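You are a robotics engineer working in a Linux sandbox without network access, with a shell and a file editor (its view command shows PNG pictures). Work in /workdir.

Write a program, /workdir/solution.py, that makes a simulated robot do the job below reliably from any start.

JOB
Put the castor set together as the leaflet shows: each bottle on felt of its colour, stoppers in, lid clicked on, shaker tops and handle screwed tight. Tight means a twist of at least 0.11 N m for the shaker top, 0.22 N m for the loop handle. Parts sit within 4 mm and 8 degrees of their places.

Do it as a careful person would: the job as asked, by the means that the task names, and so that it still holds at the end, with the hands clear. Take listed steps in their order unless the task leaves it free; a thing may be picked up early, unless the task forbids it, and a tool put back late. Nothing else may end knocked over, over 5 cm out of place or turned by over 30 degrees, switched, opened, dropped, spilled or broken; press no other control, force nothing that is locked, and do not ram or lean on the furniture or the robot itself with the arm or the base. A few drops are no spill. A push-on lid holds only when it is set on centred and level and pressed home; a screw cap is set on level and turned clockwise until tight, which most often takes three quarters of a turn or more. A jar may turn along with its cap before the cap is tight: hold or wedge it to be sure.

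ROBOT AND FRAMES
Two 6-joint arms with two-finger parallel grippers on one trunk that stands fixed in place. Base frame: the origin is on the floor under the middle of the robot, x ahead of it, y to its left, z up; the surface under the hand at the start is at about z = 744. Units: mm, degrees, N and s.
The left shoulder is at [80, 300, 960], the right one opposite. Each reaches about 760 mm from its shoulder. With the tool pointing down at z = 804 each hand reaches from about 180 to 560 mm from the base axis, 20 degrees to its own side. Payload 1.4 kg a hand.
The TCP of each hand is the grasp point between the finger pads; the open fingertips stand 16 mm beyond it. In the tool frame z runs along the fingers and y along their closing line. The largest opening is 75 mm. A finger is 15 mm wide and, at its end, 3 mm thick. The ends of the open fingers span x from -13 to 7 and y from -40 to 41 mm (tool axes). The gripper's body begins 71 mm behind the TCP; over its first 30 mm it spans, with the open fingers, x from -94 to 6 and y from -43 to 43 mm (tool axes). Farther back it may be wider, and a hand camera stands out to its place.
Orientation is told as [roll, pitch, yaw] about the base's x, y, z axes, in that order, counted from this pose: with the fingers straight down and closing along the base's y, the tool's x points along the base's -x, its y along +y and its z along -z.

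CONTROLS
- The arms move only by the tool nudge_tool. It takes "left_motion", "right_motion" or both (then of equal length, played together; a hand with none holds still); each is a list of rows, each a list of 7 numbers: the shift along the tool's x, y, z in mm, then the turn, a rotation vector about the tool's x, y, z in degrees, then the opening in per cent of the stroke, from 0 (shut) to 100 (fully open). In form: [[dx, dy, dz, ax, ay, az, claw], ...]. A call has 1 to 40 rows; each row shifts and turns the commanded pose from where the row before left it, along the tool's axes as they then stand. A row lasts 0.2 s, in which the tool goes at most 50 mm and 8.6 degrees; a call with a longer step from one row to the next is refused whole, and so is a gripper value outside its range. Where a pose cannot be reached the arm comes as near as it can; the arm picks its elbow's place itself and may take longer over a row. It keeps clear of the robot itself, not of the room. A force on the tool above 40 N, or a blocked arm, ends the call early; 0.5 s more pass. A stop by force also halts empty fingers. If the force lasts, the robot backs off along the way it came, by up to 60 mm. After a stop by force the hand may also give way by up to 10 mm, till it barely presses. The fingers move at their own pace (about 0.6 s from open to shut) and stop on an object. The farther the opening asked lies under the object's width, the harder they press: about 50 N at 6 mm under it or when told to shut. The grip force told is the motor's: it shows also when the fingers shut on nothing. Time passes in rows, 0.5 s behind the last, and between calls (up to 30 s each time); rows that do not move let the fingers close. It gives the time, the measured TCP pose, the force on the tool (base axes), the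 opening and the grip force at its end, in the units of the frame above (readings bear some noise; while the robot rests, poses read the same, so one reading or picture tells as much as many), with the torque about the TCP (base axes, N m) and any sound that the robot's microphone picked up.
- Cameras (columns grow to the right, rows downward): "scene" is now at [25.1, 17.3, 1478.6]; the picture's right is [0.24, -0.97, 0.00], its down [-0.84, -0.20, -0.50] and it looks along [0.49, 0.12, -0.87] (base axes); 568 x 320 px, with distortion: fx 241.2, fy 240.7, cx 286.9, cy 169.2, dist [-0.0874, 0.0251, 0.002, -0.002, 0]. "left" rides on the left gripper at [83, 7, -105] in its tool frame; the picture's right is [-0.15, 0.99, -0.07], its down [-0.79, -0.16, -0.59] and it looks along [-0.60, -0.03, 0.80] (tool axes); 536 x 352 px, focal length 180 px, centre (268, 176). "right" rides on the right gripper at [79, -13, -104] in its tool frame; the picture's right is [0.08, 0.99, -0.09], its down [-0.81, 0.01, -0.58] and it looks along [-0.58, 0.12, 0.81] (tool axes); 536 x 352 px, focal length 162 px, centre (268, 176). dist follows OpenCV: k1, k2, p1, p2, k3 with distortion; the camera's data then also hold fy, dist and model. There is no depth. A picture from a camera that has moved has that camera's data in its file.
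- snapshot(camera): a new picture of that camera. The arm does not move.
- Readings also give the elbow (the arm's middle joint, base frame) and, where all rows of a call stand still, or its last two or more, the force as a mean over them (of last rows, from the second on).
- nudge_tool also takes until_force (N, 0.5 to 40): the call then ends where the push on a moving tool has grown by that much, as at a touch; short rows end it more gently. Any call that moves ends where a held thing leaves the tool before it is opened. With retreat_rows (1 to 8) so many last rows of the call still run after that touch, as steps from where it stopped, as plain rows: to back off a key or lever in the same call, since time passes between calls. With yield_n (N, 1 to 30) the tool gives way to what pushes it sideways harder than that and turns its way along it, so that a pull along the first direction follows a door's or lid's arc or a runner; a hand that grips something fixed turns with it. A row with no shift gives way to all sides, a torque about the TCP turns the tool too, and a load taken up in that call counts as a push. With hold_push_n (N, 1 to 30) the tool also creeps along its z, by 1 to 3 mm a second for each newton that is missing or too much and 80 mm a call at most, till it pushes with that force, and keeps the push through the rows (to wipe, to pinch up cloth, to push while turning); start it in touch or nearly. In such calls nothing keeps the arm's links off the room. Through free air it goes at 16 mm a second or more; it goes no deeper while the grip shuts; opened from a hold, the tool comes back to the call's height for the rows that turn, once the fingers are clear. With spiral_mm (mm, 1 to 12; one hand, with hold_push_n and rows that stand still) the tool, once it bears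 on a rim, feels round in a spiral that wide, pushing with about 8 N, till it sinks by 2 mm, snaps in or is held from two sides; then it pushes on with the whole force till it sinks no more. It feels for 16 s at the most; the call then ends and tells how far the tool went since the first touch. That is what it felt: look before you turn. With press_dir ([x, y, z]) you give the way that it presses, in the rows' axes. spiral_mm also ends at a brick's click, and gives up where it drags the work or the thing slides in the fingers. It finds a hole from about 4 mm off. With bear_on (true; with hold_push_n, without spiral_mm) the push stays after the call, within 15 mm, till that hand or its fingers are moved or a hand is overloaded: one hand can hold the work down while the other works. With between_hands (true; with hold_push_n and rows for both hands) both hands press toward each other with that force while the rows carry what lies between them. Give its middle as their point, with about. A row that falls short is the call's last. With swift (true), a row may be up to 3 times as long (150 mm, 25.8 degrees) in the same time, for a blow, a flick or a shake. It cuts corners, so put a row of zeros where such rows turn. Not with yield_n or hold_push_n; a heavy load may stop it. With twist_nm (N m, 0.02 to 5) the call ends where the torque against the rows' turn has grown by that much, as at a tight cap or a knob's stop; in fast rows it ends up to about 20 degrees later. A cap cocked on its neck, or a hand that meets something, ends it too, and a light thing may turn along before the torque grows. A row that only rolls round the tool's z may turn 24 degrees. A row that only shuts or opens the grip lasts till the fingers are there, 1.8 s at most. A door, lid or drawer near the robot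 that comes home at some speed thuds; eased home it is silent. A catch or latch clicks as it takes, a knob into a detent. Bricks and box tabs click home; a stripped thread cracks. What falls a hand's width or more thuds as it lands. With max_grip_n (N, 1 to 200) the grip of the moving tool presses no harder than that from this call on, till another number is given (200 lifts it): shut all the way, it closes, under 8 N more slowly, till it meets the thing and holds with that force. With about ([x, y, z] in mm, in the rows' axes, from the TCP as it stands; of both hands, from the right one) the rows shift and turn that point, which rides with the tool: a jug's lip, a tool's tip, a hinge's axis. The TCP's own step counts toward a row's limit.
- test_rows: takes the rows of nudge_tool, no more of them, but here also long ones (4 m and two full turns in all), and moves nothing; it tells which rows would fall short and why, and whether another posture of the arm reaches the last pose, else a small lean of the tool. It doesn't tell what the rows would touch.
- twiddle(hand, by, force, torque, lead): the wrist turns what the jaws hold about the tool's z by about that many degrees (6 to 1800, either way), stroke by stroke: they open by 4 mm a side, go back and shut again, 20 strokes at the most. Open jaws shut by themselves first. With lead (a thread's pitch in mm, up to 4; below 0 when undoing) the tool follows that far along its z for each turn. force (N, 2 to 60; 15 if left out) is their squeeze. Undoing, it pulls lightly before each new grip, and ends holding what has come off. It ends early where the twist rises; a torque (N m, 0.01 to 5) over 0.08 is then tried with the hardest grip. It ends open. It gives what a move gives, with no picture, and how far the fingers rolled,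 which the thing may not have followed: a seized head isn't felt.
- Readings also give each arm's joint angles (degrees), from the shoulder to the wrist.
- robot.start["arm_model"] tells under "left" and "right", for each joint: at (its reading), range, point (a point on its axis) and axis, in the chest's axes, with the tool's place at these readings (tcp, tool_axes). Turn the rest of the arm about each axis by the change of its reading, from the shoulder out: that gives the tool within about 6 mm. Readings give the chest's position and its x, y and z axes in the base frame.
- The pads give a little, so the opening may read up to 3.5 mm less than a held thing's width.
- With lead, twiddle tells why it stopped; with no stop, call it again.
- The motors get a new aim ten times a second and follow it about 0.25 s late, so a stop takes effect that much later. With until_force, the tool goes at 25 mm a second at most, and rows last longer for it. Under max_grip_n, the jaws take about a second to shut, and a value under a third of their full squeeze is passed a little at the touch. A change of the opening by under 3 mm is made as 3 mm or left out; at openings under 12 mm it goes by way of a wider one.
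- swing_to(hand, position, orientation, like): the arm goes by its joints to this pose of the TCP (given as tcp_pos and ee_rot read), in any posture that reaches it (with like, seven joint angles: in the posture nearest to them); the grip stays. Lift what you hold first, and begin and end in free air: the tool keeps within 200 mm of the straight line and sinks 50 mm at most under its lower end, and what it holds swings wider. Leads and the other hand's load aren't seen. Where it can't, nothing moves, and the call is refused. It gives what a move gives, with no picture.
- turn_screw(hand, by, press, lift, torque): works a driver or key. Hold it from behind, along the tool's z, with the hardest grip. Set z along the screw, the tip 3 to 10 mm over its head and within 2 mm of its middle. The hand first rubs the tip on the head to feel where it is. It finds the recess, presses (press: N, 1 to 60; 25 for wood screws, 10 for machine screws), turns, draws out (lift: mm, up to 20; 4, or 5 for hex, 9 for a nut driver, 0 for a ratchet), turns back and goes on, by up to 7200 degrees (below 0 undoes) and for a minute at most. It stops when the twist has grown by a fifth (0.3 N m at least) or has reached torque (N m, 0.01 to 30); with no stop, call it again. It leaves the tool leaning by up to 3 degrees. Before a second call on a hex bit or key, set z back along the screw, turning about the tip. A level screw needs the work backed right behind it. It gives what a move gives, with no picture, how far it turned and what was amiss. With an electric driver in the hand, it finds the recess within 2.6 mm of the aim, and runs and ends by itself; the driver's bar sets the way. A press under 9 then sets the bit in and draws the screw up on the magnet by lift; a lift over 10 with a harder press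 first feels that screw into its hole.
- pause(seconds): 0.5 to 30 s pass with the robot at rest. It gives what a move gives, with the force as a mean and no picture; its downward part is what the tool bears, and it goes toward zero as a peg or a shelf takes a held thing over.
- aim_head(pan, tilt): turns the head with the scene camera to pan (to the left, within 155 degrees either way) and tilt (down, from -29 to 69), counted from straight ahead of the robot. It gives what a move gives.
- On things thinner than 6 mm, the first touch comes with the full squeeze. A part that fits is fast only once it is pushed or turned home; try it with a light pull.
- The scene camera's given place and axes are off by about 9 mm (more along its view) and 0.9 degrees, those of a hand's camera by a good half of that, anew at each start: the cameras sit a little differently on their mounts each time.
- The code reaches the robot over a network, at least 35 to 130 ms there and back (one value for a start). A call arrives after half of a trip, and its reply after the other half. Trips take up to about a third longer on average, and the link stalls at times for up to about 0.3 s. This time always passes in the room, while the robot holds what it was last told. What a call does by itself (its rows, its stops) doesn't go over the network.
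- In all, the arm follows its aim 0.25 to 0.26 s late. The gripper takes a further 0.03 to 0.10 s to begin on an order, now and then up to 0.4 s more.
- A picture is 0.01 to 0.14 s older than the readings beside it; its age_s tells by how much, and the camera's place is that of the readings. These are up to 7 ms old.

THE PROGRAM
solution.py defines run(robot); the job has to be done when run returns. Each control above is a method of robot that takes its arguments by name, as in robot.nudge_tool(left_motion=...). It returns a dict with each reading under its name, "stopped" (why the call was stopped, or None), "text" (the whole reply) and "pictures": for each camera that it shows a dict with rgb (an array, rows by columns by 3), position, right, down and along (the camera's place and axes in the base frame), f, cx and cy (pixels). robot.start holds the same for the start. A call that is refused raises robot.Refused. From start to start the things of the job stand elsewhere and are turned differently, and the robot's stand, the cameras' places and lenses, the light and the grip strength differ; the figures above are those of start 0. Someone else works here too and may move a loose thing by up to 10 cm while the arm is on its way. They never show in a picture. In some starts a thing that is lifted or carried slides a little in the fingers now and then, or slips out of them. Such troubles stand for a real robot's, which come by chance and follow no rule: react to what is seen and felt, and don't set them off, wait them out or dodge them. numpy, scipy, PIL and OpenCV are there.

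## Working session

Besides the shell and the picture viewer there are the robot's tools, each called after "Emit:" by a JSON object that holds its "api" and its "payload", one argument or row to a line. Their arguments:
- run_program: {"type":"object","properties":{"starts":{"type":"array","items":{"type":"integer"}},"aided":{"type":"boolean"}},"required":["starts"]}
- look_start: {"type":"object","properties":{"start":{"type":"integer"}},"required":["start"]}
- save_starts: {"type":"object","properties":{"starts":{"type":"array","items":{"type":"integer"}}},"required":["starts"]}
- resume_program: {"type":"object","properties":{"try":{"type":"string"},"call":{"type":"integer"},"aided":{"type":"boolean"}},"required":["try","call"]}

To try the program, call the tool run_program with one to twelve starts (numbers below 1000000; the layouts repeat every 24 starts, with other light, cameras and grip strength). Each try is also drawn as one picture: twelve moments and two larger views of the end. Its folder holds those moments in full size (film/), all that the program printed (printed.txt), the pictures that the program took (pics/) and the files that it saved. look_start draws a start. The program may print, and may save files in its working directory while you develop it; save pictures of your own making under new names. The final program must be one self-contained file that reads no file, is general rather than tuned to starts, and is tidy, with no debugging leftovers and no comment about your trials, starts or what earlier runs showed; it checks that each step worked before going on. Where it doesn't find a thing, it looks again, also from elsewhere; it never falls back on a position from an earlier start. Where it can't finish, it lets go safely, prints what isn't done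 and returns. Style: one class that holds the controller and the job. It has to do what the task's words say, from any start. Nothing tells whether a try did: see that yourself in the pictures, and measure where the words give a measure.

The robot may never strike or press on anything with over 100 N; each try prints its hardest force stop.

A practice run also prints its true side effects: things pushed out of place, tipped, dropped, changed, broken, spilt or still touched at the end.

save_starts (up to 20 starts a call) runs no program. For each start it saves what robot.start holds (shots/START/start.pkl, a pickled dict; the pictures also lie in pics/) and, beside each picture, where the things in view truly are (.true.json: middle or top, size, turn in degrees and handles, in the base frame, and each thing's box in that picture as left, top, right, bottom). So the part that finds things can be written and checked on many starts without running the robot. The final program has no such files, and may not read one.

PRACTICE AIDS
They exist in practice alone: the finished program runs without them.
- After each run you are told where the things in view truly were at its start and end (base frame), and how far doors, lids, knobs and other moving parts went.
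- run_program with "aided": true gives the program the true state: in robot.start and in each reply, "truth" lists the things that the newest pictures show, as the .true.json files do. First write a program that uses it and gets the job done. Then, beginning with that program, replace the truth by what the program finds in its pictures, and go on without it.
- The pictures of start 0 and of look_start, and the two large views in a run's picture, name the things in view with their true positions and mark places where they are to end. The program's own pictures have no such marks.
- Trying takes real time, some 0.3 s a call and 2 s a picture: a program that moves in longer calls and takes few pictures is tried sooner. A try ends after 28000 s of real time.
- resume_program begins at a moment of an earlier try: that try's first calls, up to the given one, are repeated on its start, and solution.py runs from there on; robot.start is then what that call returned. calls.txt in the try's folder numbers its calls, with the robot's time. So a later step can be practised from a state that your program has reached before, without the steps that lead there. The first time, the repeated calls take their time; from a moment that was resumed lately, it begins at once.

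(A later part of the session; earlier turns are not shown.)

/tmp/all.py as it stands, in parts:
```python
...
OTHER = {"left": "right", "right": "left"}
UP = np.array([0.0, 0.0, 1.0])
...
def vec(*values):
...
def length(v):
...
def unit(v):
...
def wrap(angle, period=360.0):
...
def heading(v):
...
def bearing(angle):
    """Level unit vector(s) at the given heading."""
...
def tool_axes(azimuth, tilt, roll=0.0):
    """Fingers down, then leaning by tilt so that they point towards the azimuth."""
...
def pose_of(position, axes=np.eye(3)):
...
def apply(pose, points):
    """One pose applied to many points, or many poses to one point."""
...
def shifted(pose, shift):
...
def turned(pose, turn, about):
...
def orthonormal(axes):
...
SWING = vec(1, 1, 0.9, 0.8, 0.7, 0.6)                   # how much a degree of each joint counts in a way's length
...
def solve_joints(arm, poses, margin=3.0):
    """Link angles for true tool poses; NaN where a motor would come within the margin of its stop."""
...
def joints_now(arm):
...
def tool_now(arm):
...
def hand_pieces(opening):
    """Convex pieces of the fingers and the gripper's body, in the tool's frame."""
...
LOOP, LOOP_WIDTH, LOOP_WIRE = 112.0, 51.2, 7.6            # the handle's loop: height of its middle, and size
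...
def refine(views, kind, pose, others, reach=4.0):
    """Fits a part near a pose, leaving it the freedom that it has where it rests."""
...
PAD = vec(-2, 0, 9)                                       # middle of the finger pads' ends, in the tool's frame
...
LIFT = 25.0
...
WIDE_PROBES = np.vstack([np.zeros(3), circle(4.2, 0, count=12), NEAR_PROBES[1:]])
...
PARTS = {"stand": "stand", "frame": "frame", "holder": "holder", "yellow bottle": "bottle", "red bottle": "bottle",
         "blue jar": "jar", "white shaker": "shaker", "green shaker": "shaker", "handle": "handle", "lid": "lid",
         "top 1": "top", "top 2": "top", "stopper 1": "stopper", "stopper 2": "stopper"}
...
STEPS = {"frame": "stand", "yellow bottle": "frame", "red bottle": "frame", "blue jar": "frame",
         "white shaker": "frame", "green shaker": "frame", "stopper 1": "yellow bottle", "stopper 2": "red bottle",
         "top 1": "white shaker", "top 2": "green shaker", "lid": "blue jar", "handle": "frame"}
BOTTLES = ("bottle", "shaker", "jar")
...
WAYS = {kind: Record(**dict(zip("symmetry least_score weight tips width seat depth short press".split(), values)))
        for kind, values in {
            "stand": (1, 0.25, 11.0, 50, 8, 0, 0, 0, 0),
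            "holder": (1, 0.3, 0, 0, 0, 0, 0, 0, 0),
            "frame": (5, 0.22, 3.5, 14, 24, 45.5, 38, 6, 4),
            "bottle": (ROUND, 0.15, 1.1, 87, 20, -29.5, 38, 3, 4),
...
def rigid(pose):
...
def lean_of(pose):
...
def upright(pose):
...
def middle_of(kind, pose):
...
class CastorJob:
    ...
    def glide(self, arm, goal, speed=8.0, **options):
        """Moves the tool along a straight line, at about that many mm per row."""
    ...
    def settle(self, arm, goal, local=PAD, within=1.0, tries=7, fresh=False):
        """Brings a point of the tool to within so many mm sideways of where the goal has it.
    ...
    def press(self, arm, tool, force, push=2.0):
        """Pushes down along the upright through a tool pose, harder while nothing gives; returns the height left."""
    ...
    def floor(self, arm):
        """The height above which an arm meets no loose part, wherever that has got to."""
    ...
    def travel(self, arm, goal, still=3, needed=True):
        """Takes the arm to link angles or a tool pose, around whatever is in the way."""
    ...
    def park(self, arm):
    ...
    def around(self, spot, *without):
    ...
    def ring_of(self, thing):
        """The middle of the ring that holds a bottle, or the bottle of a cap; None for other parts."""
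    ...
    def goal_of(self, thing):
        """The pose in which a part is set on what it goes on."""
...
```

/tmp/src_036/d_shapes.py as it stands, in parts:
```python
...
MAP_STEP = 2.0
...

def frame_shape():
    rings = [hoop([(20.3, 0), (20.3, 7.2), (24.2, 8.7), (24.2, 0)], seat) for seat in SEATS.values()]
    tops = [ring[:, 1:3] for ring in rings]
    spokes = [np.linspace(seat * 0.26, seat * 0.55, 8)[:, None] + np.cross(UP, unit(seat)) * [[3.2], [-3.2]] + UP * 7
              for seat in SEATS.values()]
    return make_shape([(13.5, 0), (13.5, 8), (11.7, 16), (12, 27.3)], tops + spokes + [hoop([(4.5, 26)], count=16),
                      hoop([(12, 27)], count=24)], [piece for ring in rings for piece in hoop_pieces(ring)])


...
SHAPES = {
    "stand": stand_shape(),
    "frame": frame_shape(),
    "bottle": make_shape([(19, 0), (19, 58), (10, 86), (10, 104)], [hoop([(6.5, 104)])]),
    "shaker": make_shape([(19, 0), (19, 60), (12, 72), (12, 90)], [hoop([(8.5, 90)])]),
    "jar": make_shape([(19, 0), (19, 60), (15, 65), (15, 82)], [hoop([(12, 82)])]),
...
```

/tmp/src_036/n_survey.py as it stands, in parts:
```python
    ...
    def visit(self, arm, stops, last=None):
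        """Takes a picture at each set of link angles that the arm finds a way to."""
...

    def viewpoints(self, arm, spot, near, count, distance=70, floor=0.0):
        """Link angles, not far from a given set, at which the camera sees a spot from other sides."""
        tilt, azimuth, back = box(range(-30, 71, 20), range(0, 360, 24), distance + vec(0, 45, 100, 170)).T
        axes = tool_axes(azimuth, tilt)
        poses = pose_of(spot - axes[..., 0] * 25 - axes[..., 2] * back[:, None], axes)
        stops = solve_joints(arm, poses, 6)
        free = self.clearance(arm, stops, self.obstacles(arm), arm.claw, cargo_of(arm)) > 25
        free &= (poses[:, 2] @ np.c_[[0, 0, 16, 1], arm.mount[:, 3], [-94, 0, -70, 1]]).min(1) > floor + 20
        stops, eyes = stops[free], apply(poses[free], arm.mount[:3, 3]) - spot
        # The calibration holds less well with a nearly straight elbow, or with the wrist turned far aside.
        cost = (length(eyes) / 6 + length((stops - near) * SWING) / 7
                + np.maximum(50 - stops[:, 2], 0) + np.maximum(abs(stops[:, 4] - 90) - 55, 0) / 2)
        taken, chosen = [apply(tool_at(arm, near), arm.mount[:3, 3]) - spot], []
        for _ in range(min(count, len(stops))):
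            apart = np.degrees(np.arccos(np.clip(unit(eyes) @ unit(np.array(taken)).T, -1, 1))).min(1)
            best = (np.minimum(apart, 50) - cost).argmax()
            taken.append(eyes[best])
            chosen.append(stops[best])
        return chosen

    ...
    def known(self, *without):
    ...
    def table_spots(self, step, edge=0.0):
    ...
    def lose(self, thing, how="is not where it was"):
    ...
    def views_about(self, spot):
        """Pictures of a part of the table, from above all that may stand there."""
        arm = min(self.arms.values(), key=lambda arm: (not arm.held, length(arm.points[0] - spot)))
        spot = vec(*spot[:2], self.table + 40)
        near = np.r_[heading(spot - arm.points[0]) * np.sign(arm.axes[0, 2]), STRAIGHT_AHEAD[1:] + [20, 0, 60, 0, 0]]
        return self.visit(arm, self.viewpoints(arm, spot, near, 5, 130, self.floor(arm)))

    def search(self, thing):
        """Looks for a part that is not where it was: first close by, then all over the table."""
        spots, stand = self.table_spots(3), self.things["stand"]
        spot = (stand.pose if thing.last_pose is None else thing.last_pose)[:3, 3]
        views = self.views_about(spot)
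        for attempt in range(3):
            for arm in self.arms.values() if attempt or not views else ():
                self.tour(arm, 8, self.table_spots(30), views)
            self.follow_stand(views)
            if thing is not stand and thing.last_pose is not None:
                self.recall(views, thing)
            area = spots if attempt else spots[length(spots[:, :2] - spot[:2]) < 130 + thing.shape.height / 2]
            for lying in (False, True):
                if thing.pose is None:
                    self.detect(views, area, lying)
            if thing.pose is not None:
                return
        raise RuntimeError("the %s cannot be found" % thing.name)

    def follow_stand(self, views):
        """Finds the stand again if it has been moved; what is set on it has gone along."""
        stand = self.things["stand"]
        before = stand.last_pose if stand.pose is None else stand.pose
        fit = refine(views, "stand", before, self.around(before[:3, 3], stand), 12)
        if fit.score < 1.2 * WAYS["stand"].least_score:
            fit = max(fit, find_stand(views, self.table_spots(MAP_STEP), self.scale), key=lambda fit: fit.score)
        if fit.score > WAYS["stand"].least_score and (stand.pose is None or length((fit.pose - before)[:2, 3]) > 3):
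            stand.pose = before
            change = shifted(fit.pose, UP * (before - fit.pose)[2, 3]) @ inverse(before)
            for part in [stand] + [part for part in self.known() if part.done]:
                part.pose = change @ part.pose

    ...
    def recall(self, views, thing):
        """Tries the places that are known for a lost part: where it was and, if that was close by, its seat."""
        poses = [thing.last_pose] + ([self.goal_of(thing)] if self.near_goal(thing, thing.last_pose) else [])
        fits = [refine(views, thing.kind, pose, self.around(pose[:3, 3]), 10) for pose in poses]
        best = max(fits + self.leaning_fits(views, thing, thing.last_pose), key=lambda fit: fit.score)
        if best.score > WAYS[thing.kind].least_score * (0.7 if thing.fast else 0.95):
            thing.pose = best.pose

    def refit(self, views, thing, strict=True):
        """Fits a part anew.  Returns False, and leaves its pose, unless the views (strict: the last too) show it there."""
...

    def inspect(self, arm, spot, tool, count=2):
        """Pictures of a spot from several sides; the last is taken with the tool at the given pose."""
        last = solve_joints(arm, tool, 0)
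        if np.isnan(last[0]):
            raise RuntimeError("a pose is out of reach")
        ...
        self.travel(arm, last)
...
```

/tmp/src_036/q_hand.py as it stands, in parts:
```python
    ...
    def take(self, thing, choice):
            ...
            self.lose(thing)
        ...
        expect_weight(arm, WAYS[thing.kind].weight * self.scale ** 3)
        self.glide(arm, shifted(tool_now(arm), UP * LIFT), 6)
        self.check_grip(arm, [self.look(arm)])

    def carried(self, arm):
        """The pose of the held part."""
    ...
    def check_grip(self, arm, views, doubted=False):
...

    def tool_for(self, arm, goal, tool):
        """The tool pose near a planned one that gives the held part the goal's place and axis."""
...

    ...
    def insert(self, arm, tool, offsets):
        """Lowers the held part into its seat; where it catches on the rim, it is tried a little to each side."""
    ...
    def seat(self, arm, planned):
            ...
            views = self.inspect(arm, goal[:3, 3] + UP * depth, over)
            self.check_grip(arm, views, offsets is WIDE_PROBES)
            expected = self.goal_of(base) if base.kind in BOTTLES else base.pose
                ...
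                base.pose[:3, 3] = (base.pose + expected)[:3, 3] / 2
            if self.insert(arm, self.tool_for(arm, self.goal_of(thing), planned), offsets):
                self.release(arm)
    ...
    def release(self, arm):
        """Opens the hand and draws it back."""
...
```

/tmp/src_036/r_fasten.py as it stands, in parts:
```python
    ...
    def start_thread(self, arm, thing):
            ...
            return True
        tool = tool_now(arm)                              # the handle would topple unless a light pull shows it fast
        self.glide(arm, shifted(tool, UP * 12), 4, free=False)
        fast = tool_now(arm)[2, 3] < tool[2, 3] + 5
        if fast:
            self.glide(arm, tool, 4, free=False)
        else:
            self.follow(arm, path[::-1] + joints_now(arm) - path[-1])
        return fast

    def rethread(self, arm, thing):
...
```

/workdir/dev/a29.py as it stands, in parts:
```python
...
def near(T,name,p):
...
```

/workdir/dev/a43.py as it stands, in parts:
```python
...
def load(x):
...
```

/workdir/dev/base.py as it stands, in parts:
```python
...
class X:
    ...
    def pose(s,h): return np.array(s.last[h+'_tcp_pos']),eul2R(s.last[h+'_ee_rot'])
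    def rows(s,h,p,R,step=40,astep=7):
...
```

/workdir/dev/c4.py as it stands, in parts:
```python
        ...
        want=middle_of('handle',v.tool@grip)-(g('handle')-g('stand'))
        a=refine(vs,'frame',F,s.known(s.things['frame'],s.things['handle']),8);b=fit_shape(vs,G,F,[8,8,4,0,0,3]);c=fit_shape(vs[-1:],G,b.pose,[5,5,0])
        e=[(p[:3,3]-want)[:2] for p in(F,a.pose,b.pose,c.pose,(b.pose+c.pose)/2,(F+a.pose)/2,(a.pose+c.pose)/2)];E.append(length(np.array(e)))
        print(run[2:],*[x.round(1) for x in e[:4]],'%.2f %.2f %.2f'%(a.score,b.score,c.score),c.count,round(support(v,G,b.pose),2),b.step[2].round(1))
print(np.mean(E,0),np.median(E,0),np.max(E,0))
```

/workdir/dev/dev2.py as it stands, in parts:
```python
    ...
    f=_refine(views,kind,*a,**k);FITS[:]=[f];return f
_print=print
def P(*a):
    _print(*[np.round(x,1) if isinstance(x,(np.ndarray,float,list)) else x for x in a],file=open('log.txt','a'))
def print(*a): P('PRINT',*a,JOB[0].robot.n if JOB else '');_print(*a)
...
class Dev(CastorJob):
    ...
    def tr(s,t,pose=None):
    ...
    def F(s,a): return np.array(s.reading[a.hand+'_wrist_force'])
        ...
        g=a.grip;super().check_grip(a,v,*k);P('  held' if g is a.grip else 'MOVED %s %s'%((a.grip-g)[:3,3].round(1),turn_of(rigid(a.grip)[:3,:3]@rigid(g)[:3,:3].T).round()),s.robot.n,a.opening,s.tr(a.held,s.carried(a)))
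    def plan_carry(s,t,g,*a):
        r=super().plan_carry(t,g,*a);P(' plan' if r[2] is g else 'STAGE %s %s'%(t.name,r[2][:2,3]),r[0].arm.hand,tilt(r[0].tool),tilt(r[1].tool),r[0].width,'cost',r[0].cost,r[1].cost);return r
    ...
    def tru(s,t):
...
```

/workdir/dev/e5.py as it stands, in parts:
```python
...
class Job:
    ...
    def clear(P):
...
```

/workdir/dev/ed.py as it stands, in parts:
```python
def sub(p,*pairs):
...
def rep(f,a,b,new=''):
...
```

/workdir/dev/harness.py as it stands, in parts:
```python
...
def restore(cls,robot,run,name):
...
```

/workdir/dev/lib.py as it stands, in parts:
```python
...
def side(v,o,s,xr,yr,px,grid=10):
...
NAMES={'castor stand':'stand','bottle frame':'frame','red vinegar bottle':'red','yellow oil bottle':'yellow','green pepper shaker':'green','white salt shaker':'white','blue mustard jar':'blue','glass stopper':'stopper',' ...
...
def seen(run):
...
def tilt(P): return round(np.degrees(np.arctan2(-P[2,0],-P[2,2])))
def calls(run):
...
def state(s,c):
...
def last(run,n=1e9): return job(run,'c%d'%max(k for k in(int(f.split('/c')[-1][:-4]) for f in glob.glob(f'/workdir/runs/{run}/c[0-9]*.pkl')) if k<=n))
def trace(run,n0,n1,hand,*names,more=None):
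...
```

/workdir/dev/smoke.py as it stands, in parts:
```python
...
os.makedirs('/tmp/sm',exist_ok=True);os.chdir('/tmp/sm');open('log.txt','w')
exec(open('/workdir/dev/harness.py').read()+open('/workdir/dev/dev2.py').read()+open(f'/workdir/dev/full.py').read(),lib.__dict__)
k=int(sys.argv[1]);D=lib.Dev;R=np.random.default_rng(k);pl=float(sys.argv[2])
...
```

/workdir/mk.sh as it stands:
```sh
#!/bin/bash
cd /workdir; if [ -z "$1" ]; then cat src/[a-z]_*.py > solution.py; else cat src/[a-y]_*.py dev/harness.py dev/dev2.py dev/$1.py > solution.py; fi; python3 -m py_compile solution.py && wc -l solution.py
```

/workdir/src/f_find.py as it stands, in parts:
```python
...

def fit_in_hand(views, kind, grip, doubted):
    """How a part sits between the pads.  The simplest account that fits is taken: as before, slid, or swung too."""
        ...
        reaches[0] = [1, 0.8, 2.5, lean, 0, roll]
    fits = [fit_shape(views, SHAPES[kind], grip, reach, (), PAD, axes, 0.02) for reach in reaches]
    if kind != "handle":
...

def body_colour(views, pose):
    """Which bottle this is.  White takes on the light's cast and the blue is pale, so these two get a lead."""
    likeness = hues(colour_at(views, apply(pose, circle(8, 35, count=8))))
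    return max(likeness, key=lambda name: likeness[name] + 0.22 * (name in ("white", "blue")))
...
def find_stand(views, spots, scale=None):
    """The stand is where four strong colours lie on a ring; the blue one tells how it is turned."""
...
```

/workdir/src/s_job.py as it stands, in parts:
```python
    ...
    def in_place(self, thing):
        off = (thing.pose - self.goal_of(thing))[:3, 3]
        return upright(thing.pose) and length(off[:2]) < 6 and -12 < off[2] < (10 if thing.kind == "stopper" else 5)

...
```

View /workdir/v.png

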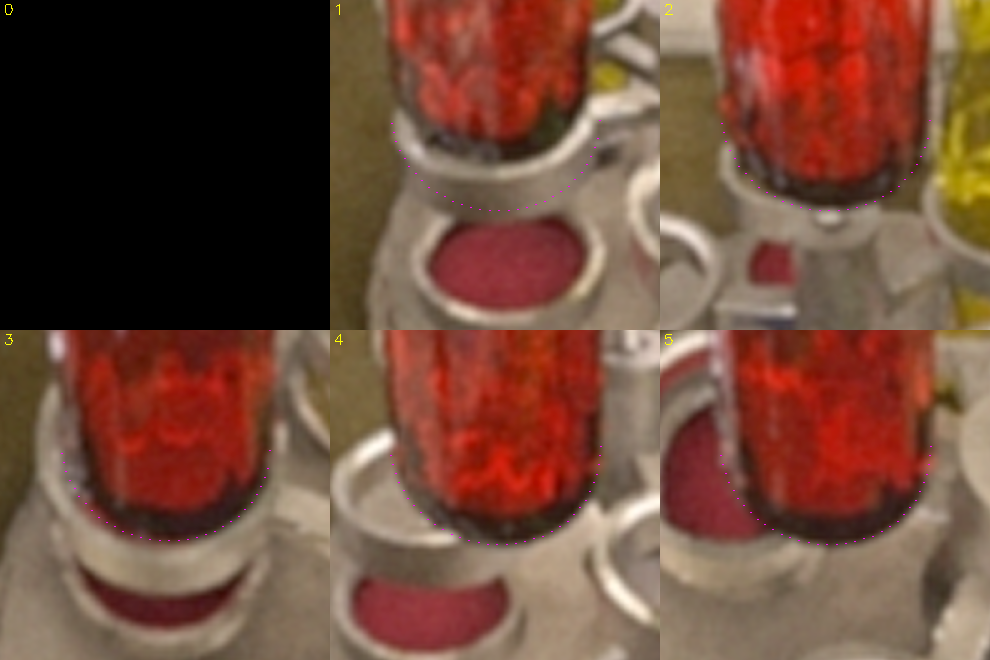

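```bash
cd /workdir/dev; export OPENBLAS_NUM_THREADS=1; cat > c8.py <<'E'
from lib import *
for run in sys.argv[1:]:
    try: V=seen(run)
    except: continue
    C=calls(run);cur=None;rows=[]
    for n,v in V.items():
        if not v.held or 'search' in C[n].st: continue
        k=PARTS[v.held]
        if 'take' in C[n].st: g=v.grip;cur=[v.held,n];rows.append(cur);cur.append([])
        if cur is None or len(cur[2])>=4: continue
        P=v.tool@g;m=middle_of(k,P);X=[x for x in v.truth if NAMES.get(x['name'])==v.held.split()[0]]
        if not X: continue
        x=min(X,key=lambda x:length(m-x['centre']));ax=unit(g[:3,2]);A=v.tool[:3,:3]@orthonormal(np.c_[np.cross([0,1,0],ax),[0,1,0],ax])
        cur[2].append(np.r_[(x['centre']-m)@A,lean_of(P),x['tilt']-lean_of(P)])
    for name,n,e in rows:
        e=np.array(e)
        if name!='handle' and len(e)>3 and (abs(e[-1,2]-e[0,2])>3 or max(abs(e[[0,-1],4]))>2.9): print(run[2:],name,n,' | '.join('%.0f %.0f %.0f l%.0f d%.0f'%tuple(r) for r in e))
E
python3 c8.py $(cd ../runs; ls -d 034* 035* 036*)
```

```text
4_start5 top 2 818 -0 1 -2 l0 d-0 | 2 1 -4 l30 d8 | -1 -0 -4 l10 d-4 | -1 1 -5 l0 d10
5_start12 green shaker 336 1 1 -0 l0 d-0 | -2 0 -5 l21 d-1 | -1 -0 -6 l61 d-1 | 1 1 -5 l0 d1
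5_start7 blue jar 246 -2 -0 -1 l0 d2 | -0 -1 -1 l50 d-0 | 2 1 -1 l29 d-4 | 1 -0 -1 l0 d4
6_start19 red bottle 233 0 1 -5 l0 d-0 | -2 1 -4 l30 d-0 | -4 0 -4 l30 d-5 | -4 1 -5 l0 d5
6_start20 top 2 688 -2 -3 -3 l1 d-1 | -5 1 2 l23 d-0 | -3 1 2 l23 d0 | -4 1 1 l0 d-0
6_start22 stopper 1 371 3 -2 0 l0 d5 | 1 1 7 l1 d3 | -2 2 5 l0 d4 | -1 2 5 l0 d3
```

```bash
cd /workdir/dev; export OPENBLAS_NUM_THREADS=1; cat > c9.py <<'E'
from lib import *
for run in('036_start1','036_start16'):
    s=last(run,200);t=s.things['handle'];a=s.arms['right']
    print(s.scale,s.table,a.limits.T,[(z,apply(t.pose,UP*z).round(),round(length((apply(t.pose,UP*z)-a.points[0])[:2]))) for z in(5,63,112)],'radial',heading(t.pose[:3,3]-a.points[0]),'axis',heading(t.pose[:3,2]),'back',t.pose[:3,3]@s.back[:3]-s.back[3])
for ti in(30,40,44,50,55,60):
  for az in (0,30,60):
    R=np.arange(500,760,2.);P=pose_of(a.points[0]*[1,1,0]+R[:,None]*bearing(7.)+UP*(s.table+8),tool_axes(7.+az,float(ti)))@pose_of(-PAD)
    print(ti,az,[R[~np.isnan(solve_joints(a,P,m)[:,0])].max() for m in(3,-12)],end=' | ')
  print()
trace('036_start20',1014,1024,'left','handle',more=lambda s,a,c:'%d %d'%(heading(tool_now(a)[:3,1]),tilt(tool_now(a)))+str(c.r['right_grip_width'])+str(apply(tool_now(s.arms['right']),PAD).round()))
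print(seen('036_start20')[1013].poses['handle'][:3,3])
E
python3 c9.py; python3 -c "
import pickle;d=pickle.load(open('/workdir/shots/1/start.pkl','rb'));print(d['arm_model']['right']['range'])"; grep -B3 -A3 'missed the top\|not get to the top' ../runs/036_start{20,1}/log.txt | cut -c1-170
```

```text
1.0671203480772162 747.3108485997293 [[-148.  -88.   24.  -88.    2. -118.]
 [  80.  118.  175.   88.  178.  118.]] [(5, array([ 725., -151.,  762.]), 682), (63, array([ 736., -212.,  760.]), 682), (112, array([ 745., -263.,  758.]), 686)] radial 13.090913339295831 axis -79.73542481487478 back 52.025255676434654
1.0797997040876264 732.0863101669856 [[-148.  -88.   24.  -88.    2. -118.]
 [  80.  118.  175.   88.  178.  118.]] [(5, array([745., -58., 748.]), 727), (63, array([684., -42., 745.]), 676), (112, array([633., -29., 742.]), 634)] radial 19.232118233769448 axis 165.3482717071375 back -36.11174276252382
30 0 [np.float64(612.0), np.float64(758.0)] | 30 30 [np.float64(600.0), np.float64(758.0)] | 30 60 [np.float64(564.0), np.float64(758.0)] | 
40 0 [np.float64(652.0), np.float64(758.0)] | 40 30 [np.float64(634.0), np.float64(758.0)] | 40 60 [np.float64(582.0), np.float64(758.0)] | 
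44 0 [np.float64(666.0), np.float64(758.0)] | 44 30 [np.float64(646.0), np.float64(758.0)] | 44 60 [np.float64(588.0), np.float64(758.0)] | 
50 0 [np.float64(686.0), np.float64(758.0)] | 50 30 [np.float64(664.0), np.float64(758.0)] | 50 60 [np.float64(598.0), np.float64(758.0)] | 
55 0 [np.float64(702.0), np.float64(758.0)] | 55 30 [np.float64(678.0), np.float64(758.0)] | 55 60 [np.float64(604.0), np.float64(758.0)] | 
60 0 [np.float64(714.0), np.float64(758.0)] | 60 30 [np.float64(690.0), np.float64(758.0)] | 60 60 [np.float64(612.0), np.float64(758.0)] | 
1014 park 235.8 441.3 1176.0 F 1 -1 -2 o32 | 484 -133 883 t0 127 4732.5[ 256. -435. 1173.]
1015 travel 235.4 440.7 1175.7 F 1 -2 -3 o32 | 484 -133 883 t0 127 4665.5[ 485. -156.  969.]
1016 glide 235.4 440.7 1175.7 F 2 -1 -2 o32 | 484 -133 883 t0 127 4665.5[ 483. -145.  949.]
1017 glide 235.4 440.7 1175.7 F 1 -2 -2 o32 | 484 -133 883 t0 127 4665.5[ 484. -134.  930.]
1018 settle 235.4 440.7 1175.6 F 2 -1 -2 o32 | 484 -133 883 t0 127 4665.5[ 483. -135.  928.]
1019 bear 235.3 440.7 1175.6 F 2 -1 -4 o32 | 484 -133 883 t0 127 4665.5[ 483. -135.  929.]
1020 set_cla 235.3 440.7 1175.6 F 1 -1 -2 o32 | 484 -133 882 t0 127 465.5[ 484. -136.  928.]
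1021 set_cla 235.3 440.8 1175.6 F 1 -2 -4 o32 | 484 -133 882 t0 127 4665.2[ 484. -136.  928.]
1022 bear 235.3 440.8 1175.6 F 1 -0 -4 o32 | 484 -133 882 t0 127 4665.2[ 483. -136.  928.]
1023 set_cla 235.3 440.8 1175.6 F 2 -2 -2 o32 | 484 -133 882 t0 127 4675.1[ 483. -136.  929.]
1024 glide 235.3 440.8 1175.6 F 2 -2 -2 o32 | 484 -133 882 t0 127 4675.1[ 485. -158.  968.]
[ 482.95 -134.32  819.17]
[[-148.0, 173.0], [-88.0, 118.0], [0.0, 0.0], [2.0, 175.0], [-88.0, 88.0], [2.0, 178.0], [-118.0, 118.0]]
../runs/036_start20/log.txt-# TOP 2 c644 t 1270
../runs/036_start20/log.txt- plan left 47 47 30.5 cost 11.1 5.9
../runs/036_start20/log.txt-  fit 651 top 2 3 [1.2 1.  0.6] 47 e-t [2.  0.  3.4] t0 y144
../runs/036_start20/log.txt:PRINT Trying again: the fingers missed the top 2. 660
../runs/036_start20/log.txt-# TOP 2 c663 t 1310
../runs/036_start20/log.txt-TRUTH off shaker top 456 [727. 299. 748.] 0 call 665
../runs/036_start20/log.txt-FOUND top 2 e-t [ 1.9 -0.4  3. ] t0 y168 673
--
../runs/036_start1/log.txt-  stroke 839 r 49 82 o33 9 10 9 10 rel -146 e-t [ 0.2 -2.9  2.5] t0 y117
../runs/036_start1/log.txt-  stroke 852 r 50 82 o32 9 10 11 10 rel 134 e-t [-0.8 -2.9  3.1] t0 y35
../runs/036_start1/log.txt-  stroke 865 r 60 90 o32 12 12 9 22 rel 49 e-t [-0.8 -4.9  2.6] t1 y-54
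../runs/036_start1/log.txt:PRINT Trying again: the hand does not get to the top 2. 879
../runs/036_start1/log.txt-# TOP 2 c882 t 1796
../runs/036_start1/log.txt-TRUTH off shaker top 111 [630. -43. 861.] 0 call 884
../runs/036_start1/log.txt-FOUND top 2 e-t [-0.9 -2.5  1.9] t0 y-55 892
```

```bash
cd /workdir/dev; export OPENBLAS_NUM_THREADS=1; cat > c10.py <<'E'
from lib import *
for run in sys.argv[1:]:
    C=calls(run);out=[]
    h=[int(l.split()[2][1:]) for l in open(f'/workdir/runs/{run}/log.txt') if l.startswith('# HANDLE')]
    if not h: continue
    s=last(run,h[0])
    for n,c in C.items():
        if n>h[0] and 'screw' in c.st and 'grasp' in c.st and 'bear' in c.st and n+1 in C:
            state(s,c);a=s.arms[list(c.kw)[0].split('_')[0]];T=tool_now(a);g=lambda c:[x for x in c.truth if x['name']=='loop handle'][0];x=g(c)
            e=wrap(x['yaw']-heading(T[:3,1]),90);loop=np.array(x['centre'])+UP*(LOOP-68.8)*s.scale;l=apply(inverse(T),loop)
            out.append('%s%d e%d x%d z%d %d>%d'%(a.hand[0],tilt(T),e,l[0],l[2],a.opening,C[n+1].r[a.hand+'_grip_width']))
    print(run[2:],' | '.join(out[:3]+out[-1:]))
E
python3 c10.py $(cd ../runs; ls -d 035* 036*)
```

```text
5_start0 l40 e-3 x-1 z13 23>6 | l40 e0 x-1 z11 70>53 | l40 e0 x-1 z13 23>6 | l30 e0 x-2 z12 22>6
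5_start10 l0 e-3 x1 z10 22>5 | l0 e0 x-1 z9 22>5 | l0 e0 x-2 z8 22>5 | l0 e0 x0 z10 22>5
5_start11 r40 e-1 x-1 z10 22>5 | r40 e0 x-1 z10 62>46 | r40 e0 x0 z10 22>5 | r40 e0 x3 z13 62>46
5_start12 r40 e-12 x0 z13 67>50 | r40 e-13 x-1 z11 23>5 | r40 e0 x-2 z11 67>51 | r40 e0 x0 z13 22>6
5_start13 r50 e-8 x2 z12 22>5 | r50 e0 x1 z12 63>47 | r50 e0 x1 z12 22>5 | r40 e0 x2 z13 63>47
5_start14 l30 e-5 x0 z12 66>50 | l20 e-5 x-1 z11 23>5 | l20 e0 x-2 z10 66>50 | l20 e0 x0 z11 23>5
5_start17 r60 e-6 x1 z12 23>6 | r60 e0 x1 z10 69>52 | r60 e0 x0 z10 22>6 | r50 e0 x0 z11 68>52
5_start19 
5_start4 r50 e-1 x2 z15 22>6 | r40 e0 x1 z15 70>54 | r40 e0 x3 z15 23>6 | r40 e0 x3 z16 70>54
5_start6 r60 e-4 x0 z10 22>5 | r60 e1 x0 z10 64>48 | r60 e0 x-1 z9 22>5 | r60 e0 x0 z10 22>5
5_start7 l30 e10 x0 z10 63>47 | l30 e11 x1 z10 22>5 | l30 e0 x0 z10 64>47 | l30 e1 x0 z9 21>5
5_start8 r40 e0 x-1 z7 22>5 | r40 e0 x-3 z6 65>48 | r40 e0 x-1 z7 22>5 | r40 e0 x-2 z7 22>5
6_start1 
6_start15 r70 e0 x1 z9 22>5 | r70 e0 x1 z9 62>46 | r70 e0 x0 z9 22>4 | r60 e0 x1 z11 22>5
6_start16 l10 e-2 x-1 z11 22>6 | l10 e0 x-2 z9 23>5 | l10 e0 x-2 z9 22>5 | l10 e-1 x-2 z13 23>6
6_start19 
6_start2 l30 e0 x-1 z11 64>49 | l30 e-1 x-1 z11 23>5 | l30 e-1 x-2 z11 65>49 | r50 e0 x1 z10 23>5
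6_start20 r30 e-25 x-1 z12 65>5 | r30 e-25 x-1 z12 65>5
6_start21 r30 e-4 x0 z12 23>6 | r30 e0 x0 z11 69>54 | r30 e-1 x0 z11 23>6 | r30 e0 x2 z11 69>54
6_start22 l40 e0 x-4 z9 22>5 | l40 e0 x-3 z10 69>53 | l40 e0 x-2 z10 22>6 | l40 e0 x-3 z12 69>53
6_start23 l30 e-8 x-1 z13 70>53 | l20 e-9 x-2 z11 22>5 | l20 e0 x-1 z13 70>53 | l20 e0 x-2 z13 70>53
6_start3 r70 e-4 x-2 z11 69>53 | r70 e-5 x0 z11 23>6 | r70 e0 x-2 z12 70>53 | r70 e0 x0 z11 69>53
6_start5 r70 e-4 x0 z11 23>6 | r70 e0 x0 z10 69>53 | r70 e0 x0 z10 23>6 | r70 e0 x1 z11 69>53
6_start8 r40 e0 x-2 z8 65>48 | r50 e0 x-2 z8 22>5 | r50 e0 x-2 z8 65>48 | r40 e0 x-3 z9 22>5
```

```bash
cd /workdir/dev; export OPENBLAS_NUM_THREADS=1; sed -i 's/\[8,8,4,0,0,3\]/[8,8,4,0,0,8]/; s/9 if .19. in run else 3/6 if "16" in run else 3/; s/(F+a.pose)\/2,(a.pose+c.pose)\/2/(F+a.pose)\/2,(F+b.pose)\/2/; s/b.step\[2\].round(1)/b.step[[2,5]].round(1)/' c4.py; python3 c4.py $(cd ../runs; ls -d 036* 035_start7); grep -h 'fit .* frame 3' ../runs/036_start16/log.txt ../runs/035_start7/log.txt | uniq
```

```text
5_start7 [0.3 1. ] [1.2 1.6] [0.5 0.3] [0.5 0.2] 0.27 0.16 0.16 594 0.16 [-0.6  0.4]
6_start15 [1.4 0.4] [0.5 0.9] [0.9 0.6] [0.8 0.7] 0.38 0.36 0.35 634 0.35 [ 1.  -1.8]
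6_start16 [-0.6 -7.2] [0.7 0.8] [0.4 0.8] [0.4 1. ] 0.29 0.21 0.15 570 0.14 [-0.3 -5.6]
6_start16 [-1.5 -7.8] [-0.7 -0.5] [-0.8  0.2] [-2.  -0.9] 0.32 0.22 0.18 594 0.18 [-2.7 -5.1]
6_start19 [-1.3  1.4] [-1.7  2.3] [-1.6  2.2] [-1.4  1.9] 0.30 0.28 0.37 233 0.36 [ 0.7 -0.5]
6_start2 [0.3 1.6] [-0.8  1.1] [0.5 1.4] [0.6 1.3] 0.37 0.29 0.24 618 0.24 [-0.2 -1.8]
6_start20 [-0.6 -2.8] [ 0.1 -2.1] [-1.1 -1.8] [-1.  -1.9] 0.33 0.33 0.35 523 0.35 [-0.1 -0.3]
6_start21 [0.2 3.1] [-1.2  0.8] [-1.1  0.2] [-1.1  0. ] 0.34 0.37 0.28 611 0.28 [-0.3 -0.8]
6_start22 [-0.7  1.9] [-0.8  1.6] [0.2 1.1] [0.  0.8] 0.45 0.36 0.43 206 0.43 [-0.3  0.1]
6_start23 [-0.5  0.4] [0.1 0. ] [0.  0.5] [-0.3 -0.1] 0.33 0.36 0.41 622 0.39 [-0.6  0.5]
6_start3 [-0.6  0. ] [-0.  -0.8] [ 0.9 -0.6] [ 1.1 -0.4] 0.43 0.37 0.31 659 0.3 [-0.  -1.2]
6_start5 [ 1.8 -0.8] [-0.5  0.5] [-0.2  0.5] [-0.3  0.4] 0.32 0.29 0.34 641 0.34 [0.3 1.1]
6_start8 [ 0.2 -0. ] [ 1.5 -1.2] [ 0.5 -0.2] [0.3 0. ] 0.33 0.34 0.32 654 0.31 [ 0.9 -0.4]
[2.51 1.38 1.12 1.16 1.12 1.76 1.6 ] [1.94 1.37 1.06 1.1  1.09 1.49 1.5 ] [7.89 2.86 2.75 2.39 2.57 4.26 3.91]
  fit 122 frame 3 [-0.5  0.5  1.1  0.   0.  -0. ] 54 e-t [6.3 3.4 2.8] t0 y-60
  fit 177 frame 3 [ 0.1 -0.9 -0.1  0.   0.   0.2] 37 e-t [3.9 3.5 1.8] t0 y-47
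  fit 217 frame 3 [ 0.3  0.1  0.1  0.   0.  -1.1] 38 e-t [4.1 4.1 1.9] t0 y-48
  fit 259 frame 3 [-0.1 -0.3 -0.6  0.   0.   0.2] 39 e-t [3.8 3.8 1.3] t0 y-48
  fit 297 frame 3 [-0.1  0.1 -0.3  0.   0.   0.3] 35 e-t [3.8 4.1 1.3] t0 y-48
  fit 336 frame 3 [ 0.2 -0.   1.1  0.   0.   0.9] 35 e-t [4.1 3.9 2.5] t0 y-47
  fit 923 frame 3 [ 1.3  8.   1.9  0.   0.  -4.9] 28 e-t [3.9 3.9 3.8] t0 y-47
  fit 1006 frame 3 [ 2.9  4.7  0.8  0.   0.  -1.4] 32 e-t [6.2 4.6 3.7] t0 y-47
  fit 122 frame 3 [0.4 0.4 0.1 0.  0.  0. ] 54 46 e-t [-0.4  4.7  1.8] t0 y25
  fit 177 frame 3 [-0.8  0.7 -0.7  0.   0.   0.3] 33 45 e-t [-1.8  4.4  0.5] t0 y33
  fit 214 frame 3 [ 0.9 -0.2  0.2  0.   0.  -1.9] 35 37 e-t [-0.8  4.2  0.7] t0 y31
  fit 253 frame 3 [-0.3  0.4  0.3  0.   0.  -3.5] 30 32 e-t [-1.1  4.6  1. ] t0 y27
  fit 288 frame 3 [ 0.2  1.2  0.8  0.   0.  -0.2] 30 33 e-t [-0.9  5.8  1.8] t0 y27
  fit 332 frame 3 [-0.1 -0.6 -0.5  0.   0.  -0.7] 33 30 e-t [-1.   4.2  1.3] t0 y27
  fit 941 frame 3 [ 0.8  0.1 -0.9  0.   0.   0.6] 27 48 e-t [-0.2  4.3  0.5] t0 y28
```

```bash
cd /workdir/dev; export OPENBLAS_NUM_THREADS=1; cat > c11.py <<'E'
from lib import *
for run in sys.argv[1:]:
    V=seen(run);C=calls(run);ns=[n for n in V if 'views_about' in C[n].st];G=[]
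    for n in ns:
        if G and n-G[-1][-1]<5 and len(G[-1])<5: G[-1].append(n)
        else: G.append([n])
    out=[]
    for g in G[:5]:
        s=last(run,g[0]);vs=[V[n] for n in g];st=s.things['stand']
        for k,t in s.things.items(): t.pose=vs[0].poses[k] if k!=vs[0].held else None
        o=s.around(st.pose[:3,3],st);a=refine(vs,'stand',st.pose,o,3);b=refine(vs,'stand',st.pose,o,12);c=refine(vs,'stand',shifted(st.pose,[8,8,0]),o,3)
        out.append('%.2f %.2f d%.0f y%.0f (%.2f)'%(a.score,b.score,length(b.step[:2]),b.step[5],c.score))
    print(run[2:],' | '.join(out))
E
python3 c11.py 036_start{16,19,20,21,23,8} & python3 c11.py 036_start{1,2,3,5,15,22} 035_start{7,8}; wait
```

```text
6_start1 0.51 0.51 d0 y1 (0.27) | 0.57 0.57 d1 y1 (0.37) | 0.56 0.57 d1 y1 (0.37) | 0.53 0.53 d1 y2 (0.35) | 0.54 0.56 d1 y2 (0.33)
6_start2 0.49 0.50 d0 y1 (0.15)
6_start3 0.54 0.53 d1 y-0 (0.19)
6_start5 0.51 0.50 d1 y1 (0.18)
6_start15 0.56 0.56 d1 y2 (0.14)
6_start22 0.54 0.54 d1 y1 (0.24)
5_start7 0.46 0.46 d0 y2 (0.22) | 0.52 0.53 d0 y-1 (0.26)
5_start8 0.48 0.48 d1 y-1 (0.20) | 0.50 0.50 d1 y-1 (0.20) | 0.49 0.49 d0 y1 (0.22) | 0.50 0.50 d0 y-0 (0.22) | 0.49 0.49 d0 y-0 (0.21)
6_start16 0.55 0.55 d0 y3 (0.31) | 0.57 0.58 d3 y2 (0.30) | 0.56 0.55 d2 y-0 (0.29) | 0.42 0.41 d5 y3 (0.28) | 0.25 0.47 d9 y-5 (0.39)
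6_start19 0.29 0.29 d6 y0 (0.20) | 0.27 0.27 d5 y-2 (0.16) | 0.25 0.26 d6 y-5 (0.17) | 0.29 0.30 d5 y-2 (0.19) | 0.27 0.28 d6 y3 (0.20)
6_start20 0.00 0.00 d0 y0 (0.00) | 0.53 0.53 d0 y0 (0.16) | 0.53 0.53 d0 y2 (0.15) | 0.54 0.54 d0 y0 (0.16) | 0.53 0.53 d0 y1 (0.15)
6_start21 0.48 0.48 d3 y-0 (0.31) | 0.55 0.55 d2 y-1 (0.19)
6_start23 0.38 0.40 d2 y7 (0.29) | 0.55 0.55 d0 y1 (0.24)
6_start8 0.51 0.51 d1 y-0 (0.18) | 0.55 0.55 d1 y1 (0.19)
```

```bash
cd /workdir/dev; export OPENBLAS_NUM_THREADS=1; cat > /tmp/e2.py <<'E'
import sys;sys.path.insert(0,'/workdir/dev')
from ed import *
rep('n_survey.py','        fit = refine(views, "stand", before','            stand.pose = before\n','''        near, fit = (refine(views, "stand", before, self.around(before[:3, 3], stand), reach) for reach in (3, 12))
        if fit.score < 1.6 * WAYS["stand"].least_score:
            fit = max(fit, find_stand(views, self.table_spots(MAP_STEP), self.scale), key=lambda fit: fit.score)
        if fit.score > 1.3 * max(WAYS["stand"].least_score, 0 if stand.pose is None else near.score):
''')
sub('d_shapes.py','def frame_shape():','''def joined(shapes, poses):
    """The outline of several shapes as one."""
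    return Record(solids=[apply(pose, solid) for shape, pose in zip(shapes, poses) for solid in shape.solids],
                  wires=[apply(pose, wire) for shape, pose in zip(shapes, poses) for wire in shape.wires])


def frame_shape():''')
sub('n_survey.py','    def inspect(','''    def refit_base(self, views, base):
        """Makes sure where a part is that another is to be set on."""
        caps = [part for part in self.known() if part.done and PARTS[STEPS[part.name]] in BOTTLES]
        if base.kind == "frame" and len(caps) > 2:        # the bottles hide the frame, but their caps show its place
            poses = [shifted(cap.pose, (self.ring_of(cap) - cap.pose[:3, 3]) * [1, 1, 0]) for cap in caps]
            shape = joined([cap.shape for cap in caps], inverse(base.pose) @ poses)
            fit = fit_shape(views, shape, base.pose, [8, 8, 3, 0, 0, 6])
            if fit.score > 0.14:
                base.pose = fit.pose
                return
        expected = self.goal_of(base) if base.kind in BOTTLES else base.pose
        if not self.refit(views, base):
            self.lose(base)
        if base.done:                                     # what holds it tells its place as well as the pictures do
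            base.pose[:3, 3] = (base.pose + expected)[:3, 3] / 2

    def inspect(''')
rep('q_hand.py','            self.check_grip(arm, views, offsets','            if self.insert','''            self.check_grip(arm, views, self.check_swing(arm) or offsets is WIDE_PROBES)
            self.refit_base(views, base)
''')
sub('n_survey.py','spot = vec(*spot[:2], self.table + 40)','spot = vec(*spot[:2], np.clip(spot[2] - self.table, 40, 130) + self.table)',
'spot = (stand.pose if thing.last_pose is None else thing.last_pose)[:3, 3]','spot = middle_of(thing.kind, stand.pose if thing.last_pose is None else thing.last_pose)',
'''        if best.score > WAYS[thing.kind].least_score * (0.7 if thing.fast else 0.95):''',
'''        if best.score > WAYS[thing.kind].least_score * (0.6 if thing.fast else 0.95):''',
'''distance=70, floor=0.0):
        """Link angles, not far from a given set, at which the camera sees a spot from other sides."""''',
'''distance=70, floor=0.0, along=(0, 0, 0)):
        """Link angles, not far from a given set, at which the camera sees a spot from other sides, best along a line."""''',
'cost = (length(eyes) / 6 + length((stops - near) * SWING) / 7\n','cost = (length(eyes) / 6 + length((stops - near) * SWING) / 7 - 60 * abs(unit(eyes) @ along)\n',
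'''        stops, eyes = stops[free]''','''        if arm.held and arm.held.kind in BOTTLES:         # open bottles are carried upright
            free &= (poses @ rigid(arm.grip))[:, 2, 2] > 0.96
        stops, eyes = stops[free]''')
rep('f_find.py','def fit_in_hand','\n\ndef body_colour','''def grip_freedom(kind, grip):
    """The axes of a held part's play between the pads, and how far it may lean and roll there."""
    axis = unit(grip[:3, 2])
    axes = np.eye(3) if abs(axis[1]) > 0.3 else orthonormal(np.c_[np.cross([0, 1, 0], axis), [0, 1, 0], axis])
    return (axes, *{"handle": (12, 30), "frame": (2, 4)}.get(kind, (1, 0)))


def fit_in_hand(views, kind, grip, doubted):
    """How a part sits between the pads.  The simplest account that fits is taken: as before, slid, or swung too."""
    views, (axes, lean, roll) = [view.in_hand for view in views], grip_freedom(kind, grip)
    fits = [fit_shape(views, SHAPES[kind], grip, reach, (), PAD, axes, 0.02)
            for reach in ([1.2, 0.8, 1.2, lean], [1, 0.8, 14, lean, 0, min(roll, 4)], [4, 1.5, 14, lean, 14, roll])]
    if kind != "handle":                                  # only its round bulb lets a part settle aslant
        fits[0].pose = grip
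    enough = (0.9 if doubted or kind == "frame" else 0.75) * max(fit.score for fit in fits) - 0.03
    return next(fit for fit in fits if fit.score > enough or fit.score < 0.05)
''')
sub('f_find.py','([1.2, 0.8, 1.2, lean],','([1.2, 0.8, 1.2, aslant],','''    fits = [fit_shape(views, SHAPES[kind], grip, reach''','''    aslant = lean * (kind == "handle")                    # its round bulb lets it settle aslant as the fingers close
    fits = [fit_shape(views, SHAPES[kind], grip, reach''','''    if kind != "handle":                                  # only its round bulb lets a part settle aslant
''','    if not aslant:\n')
sub('q_hand.py','    def tool_for(','''    def check_swing(self, arm):
        """Returns whether a held part has swung in the fingers.

        The hand's own camera cannot tell that from a slide, so the other hand looks from the side.
        """
        thing, other, tool = arm.held, self.arms[OTHER[arm.hand]], tool_now(arm)
        middle = middle_of(thing.kind, self.carried(arm))
        stops = self.viewpoints(other, middle, joints_now(other), 2, 50 + thing.shape.height / 2,
                                self.floor(arm) - 20, tool[:3, 1])
        views = self.visit(other, stops)
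        self.park(other)
        if not views:
            return False
        axes, lean, roll = grip_freedom(thing.kind, arm.grip)
        covers = self.around(middle) + [Record(shape=Record(pieces=hand_pieces(arm.opening)), pose=tool)]
        steady, swung = (fit_shape(views, thing.shape, thing.pose, reach, covers, apply(tool, PAD), tool[:3, :3] @ axes, 0.01)
                         for reach in ([5, 5, 10], [5, 5, 10, lean, 20, roll]))
        if swung.score < 1.1 * steady.score + 0.02 or length(swung.step[3:6]) < 3:
            return False
        arm.grip = turned(arm.grip, axes @ swung.step[3:6], PAD)
        return True

    def tool_for(''',
'''        self.glide(arm, shifted(tool_now(arm), UP * LIFT), 6)
        self.check_grip''','''        tool = tool_now(arm)
        self.glide(arm, shifted(tool, UP * LIFT), 6)
        if tool_now(arm)[2, 3] < tool[2, 3] + LIFT / 3:
            self.glide(arm, tool, 6, free=False)
            self.release(arm)
            raise RuntimeError("the %s does not come free" % thing.name)
        self.check_grip''')
sub('r_fasten.py','''        fast = tool_now(arm)[2, 3] < tool[2, 3] + 5
        if fast:''','''        thing.fast = tool_now(arm)[2, 3] < tool[2, 3] + 5
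        if thing.fast:''','        return fast\n','        return thing.fast\n')
sub('s_job.py','''        return upright(thing.pose) and length(off[:2]) < 6 and -12 < off[2] < (10 if thing.kind == "stopper" else 5)''',
'''        return (upright(thing.pose) and length(off[:2]) < (12 if thing.fast else 6)
                and -14 < off[2] < (10 if thing.kind == "stopper" else 5))''')
sub('/workdir/dev/dev2.py','    def plan_carry(',"""    def check_swing(s,a):
        SH.clear();r=super().check_swing(a);P('SWUNG' if r else '  side',s.robot.n,*[x for f in SH for x in(f.step[:6],int(100*f.score))],s.tr(a.held,s.carried(a)));return r
    def plan_carry(""",'_print=print\n',"""SH=[];_fit=fit_shape
def fit_shape(*a,**k):
    f=_fit(*a,**k);SH[:]=SH[-1:]+[f];return f
_print=print
""")
E
python3 /tmp/e2.py && cd .. && ./mk.sh full && cd dev && (python3 smoke.py 3 0.03 | tail -5; grep -v '^  \|^#\|^ plan' /tmp/sm/log.txt | cut -c1-120 | head -20; grep -c side /tmp/sm/log.txt;  grep 'fit.*frame' /tmp/sm/log.txt)
```

```text
2211 solution.py
Trying again: the green shaker is not where it was.
The castor set is assembled.
real 63.862985134124756 sim 1356.7000000001276 calls 619
LOST 222 green shaker 3 [0. 0. 0.] 50 
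PRINT Trying again: the green shaker is not where it was. 222
FOUND green shaker  233
STAGE handle [ 232.9 -122.1] left 28 48 55.2 cost 22.5 14.5
LOOSE -3 
END 619 t 1356.7 MB 176 cpu 64.5
PRINT The castor set is assembled. 619
12
  fit 18 frame 3 [0. 0. 0. 0. 0. 0.] 50 
  fit 53 frame 2 [0. 0. 0. 0. 0. 0.] 50 
  fit 76 frame 3 [0. 0. 0. 0. 0. 0.] 50 
  fit 116 frame 3 [0. 0. 0. 0. 0. 0.] 50 
  fit 158 frame 3 [0. 0. 0. 0. 0. 0.] 50 
  fit 199 frame 3 [0. 0. 0. 0. 0. 0.] 50 
  fit 256 frame 3 [0. 0. 0. 0. 0. 0.] 50 
```

```bash
cd /workdir/dev; export OPENBLAS_NUM_THREADS=1; cat > c12.py <<'E'
from lib import *
R={}
for run in sys.argv[1:]:
    C=calls(run);V=seen(run);s=last(run,200)
    for n,v in V.items():
        if v.held and C[n].st[-2]=='take':
            state(s,C[n-2]);z=tool_now(s.arms[v.hand])[2,3];R.setdefault(PARTS[v.held],[]).append(v.tool[2,3]-z)
for k,v in R.items(): print(k,np.sort(v)[[0,1,2,-1]].round())
E
python3 c12.py $(cd ../runs; ls -d 036* 035*)
cat > drag.py <<'E'
def main(robot):
    s=restore(Dev,robot,'036_start1','c115');t=s.things['handle'];arm=s.arms['right']
    loop=apply(t.pose,UP*LOOP);az=heading(loop-arm.points[0]);out=bearing(az)
    tip=loop-out*(LOOP_WIDTH/2-LOOP_WIRE-3)*s.scale;tip[2]=s.table+5
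    tool=pose_of(tip,tool_axes(az,44.))@pose_of([8,0,-16]);arm.claw=0
    def T(m): a=tool_now(arm);P(m,apply(a,[-8,0,16])-tip,tilt(a),s.F(arm),s.tru(t)['centre'],s.tru(t)['yaw'],s.tru(t)['size'])
    P(solve_joints(arm,tool,-12),t.pose)
    arm.limits[2,0]=14
    s.travel(arm,shifted(tool,UP*25));T('over');s.settle(arm,shifted(tool,UP*14));T('set')
    s.press(arm,tool,4);T('press')
    for d in range(15,100,15): s.glide(arm,shifted(tool,-out*d),5,force=4,free=False);T(d)
    s.glide(arm,shifted(tool_now(arm),UP*30));T('up')
E
cd ..; ./mk.sh drag
```

```text
frame [14. 20. 20. 27.]
bottle [23. 23. 23. 30.]
jar [23. 23. 23. 26.]
shaker [17. 23. 23. 30.]
stopper [22. 23. 23. 34.]
top [22. 23. 23. 29.]
lid [21. 23. 23. 29.]
handle [ 2. 19. 20. 29.]
2222 solution.py
```

Emit:
{"api": "resume_program", "payload": {
  "try": "036_start1",
  "call": 115,
  "aided": true
}}

```text
start 1: the program ran to its end; ended at 253 s after 15 calls; force stops 0; side effects: castor holder was pushed out of place; picture: runs/037_start1/film.png
truly, at the start (base frame, mm): castor stand middle [584.0, -10.0, 790.0], turned -17.0 degrees; bottle frame middle [514.0, -273.0, 761.0], turned -74.0 degrees; red vinegar bottle middle [729.0, 247.0, 801.0], turned 9.0 degrees; yellow oil bottle middle [324.0, 214.0, 801.0], turned 44.0 degrees; green pepper shaker middle [322.0, 326.0, 794.0], turned -20.0 degrees; white salt shaker middle [561.0, 222.0, 794.0], turned 68.0 degrees; blue mustard jar middle [512.0, 325.0, 790.0], turned -105.0 degrees; glass stopper middle [371.0, -184.0, 769.0], turned 2.0 degrees; glass stopper middle [560.0, -387.0, 769.0], turned 85.0 degrees; shaker top middle [432.0, 283.0, 758.0], turned -23.0 degrees; shaker top middle [363.0, -73.0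, 758.0], turned -168.0 degrees; mustard lid middle [663.0, 224.0, 764.0], turned 117.0 degrees; loop handle middle [738.0, -215.0, 757.0], turned 11.0 degrees
truly, at the end (base frame, mm): castor stand middle [584.0, -10.0, 790.0], turned -17.0 degrees; bottle frame middle [481.0, -264.0, 761.0], turned -77.0 degrees; red vinegar bottle middle [729.0, 247.0, 801.0], turned 9.0 degrees; yellow oil bottle middle [324.0, 214.0, 801.0], turned 44.0 degrees; green pepper shaker middle [322.0, 326.0, 794.0], turned -20.0 degrees; white salt shaker middle [561.0, 222.0, 794.0], turned 68.0 degrees; blue mustard jar middle [512.0, 325.0, 790.0], turned -105.0 degrees; glass stopper middle [371.0, -184.0, 769.0], turned 2.0 degrees; glass stopper middle [560.0, -387.0, 769.0], turned 85.0 degrees; shaker top middle [432.0, 283.0, 758.0], turned -23.0 degrees; shaker top middle [363.0, -73.0, 758.0], turned -168.0 degrees; mustard lid middle [663.0, 224.0, 764.0], turned 117.0 degrees; loop handle middle [735.0, -216.0, 757.0], turned 12.0 degrees; stopper holder middle [597.0, -263.0, 761.0], turned -86.0 degrees; leaflet middle [883.0, -44.0, 879.0], turned -72.0 degrees; old purple book middle [1009.0, -444.0, 763.0], turned -83.0 degrees
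```

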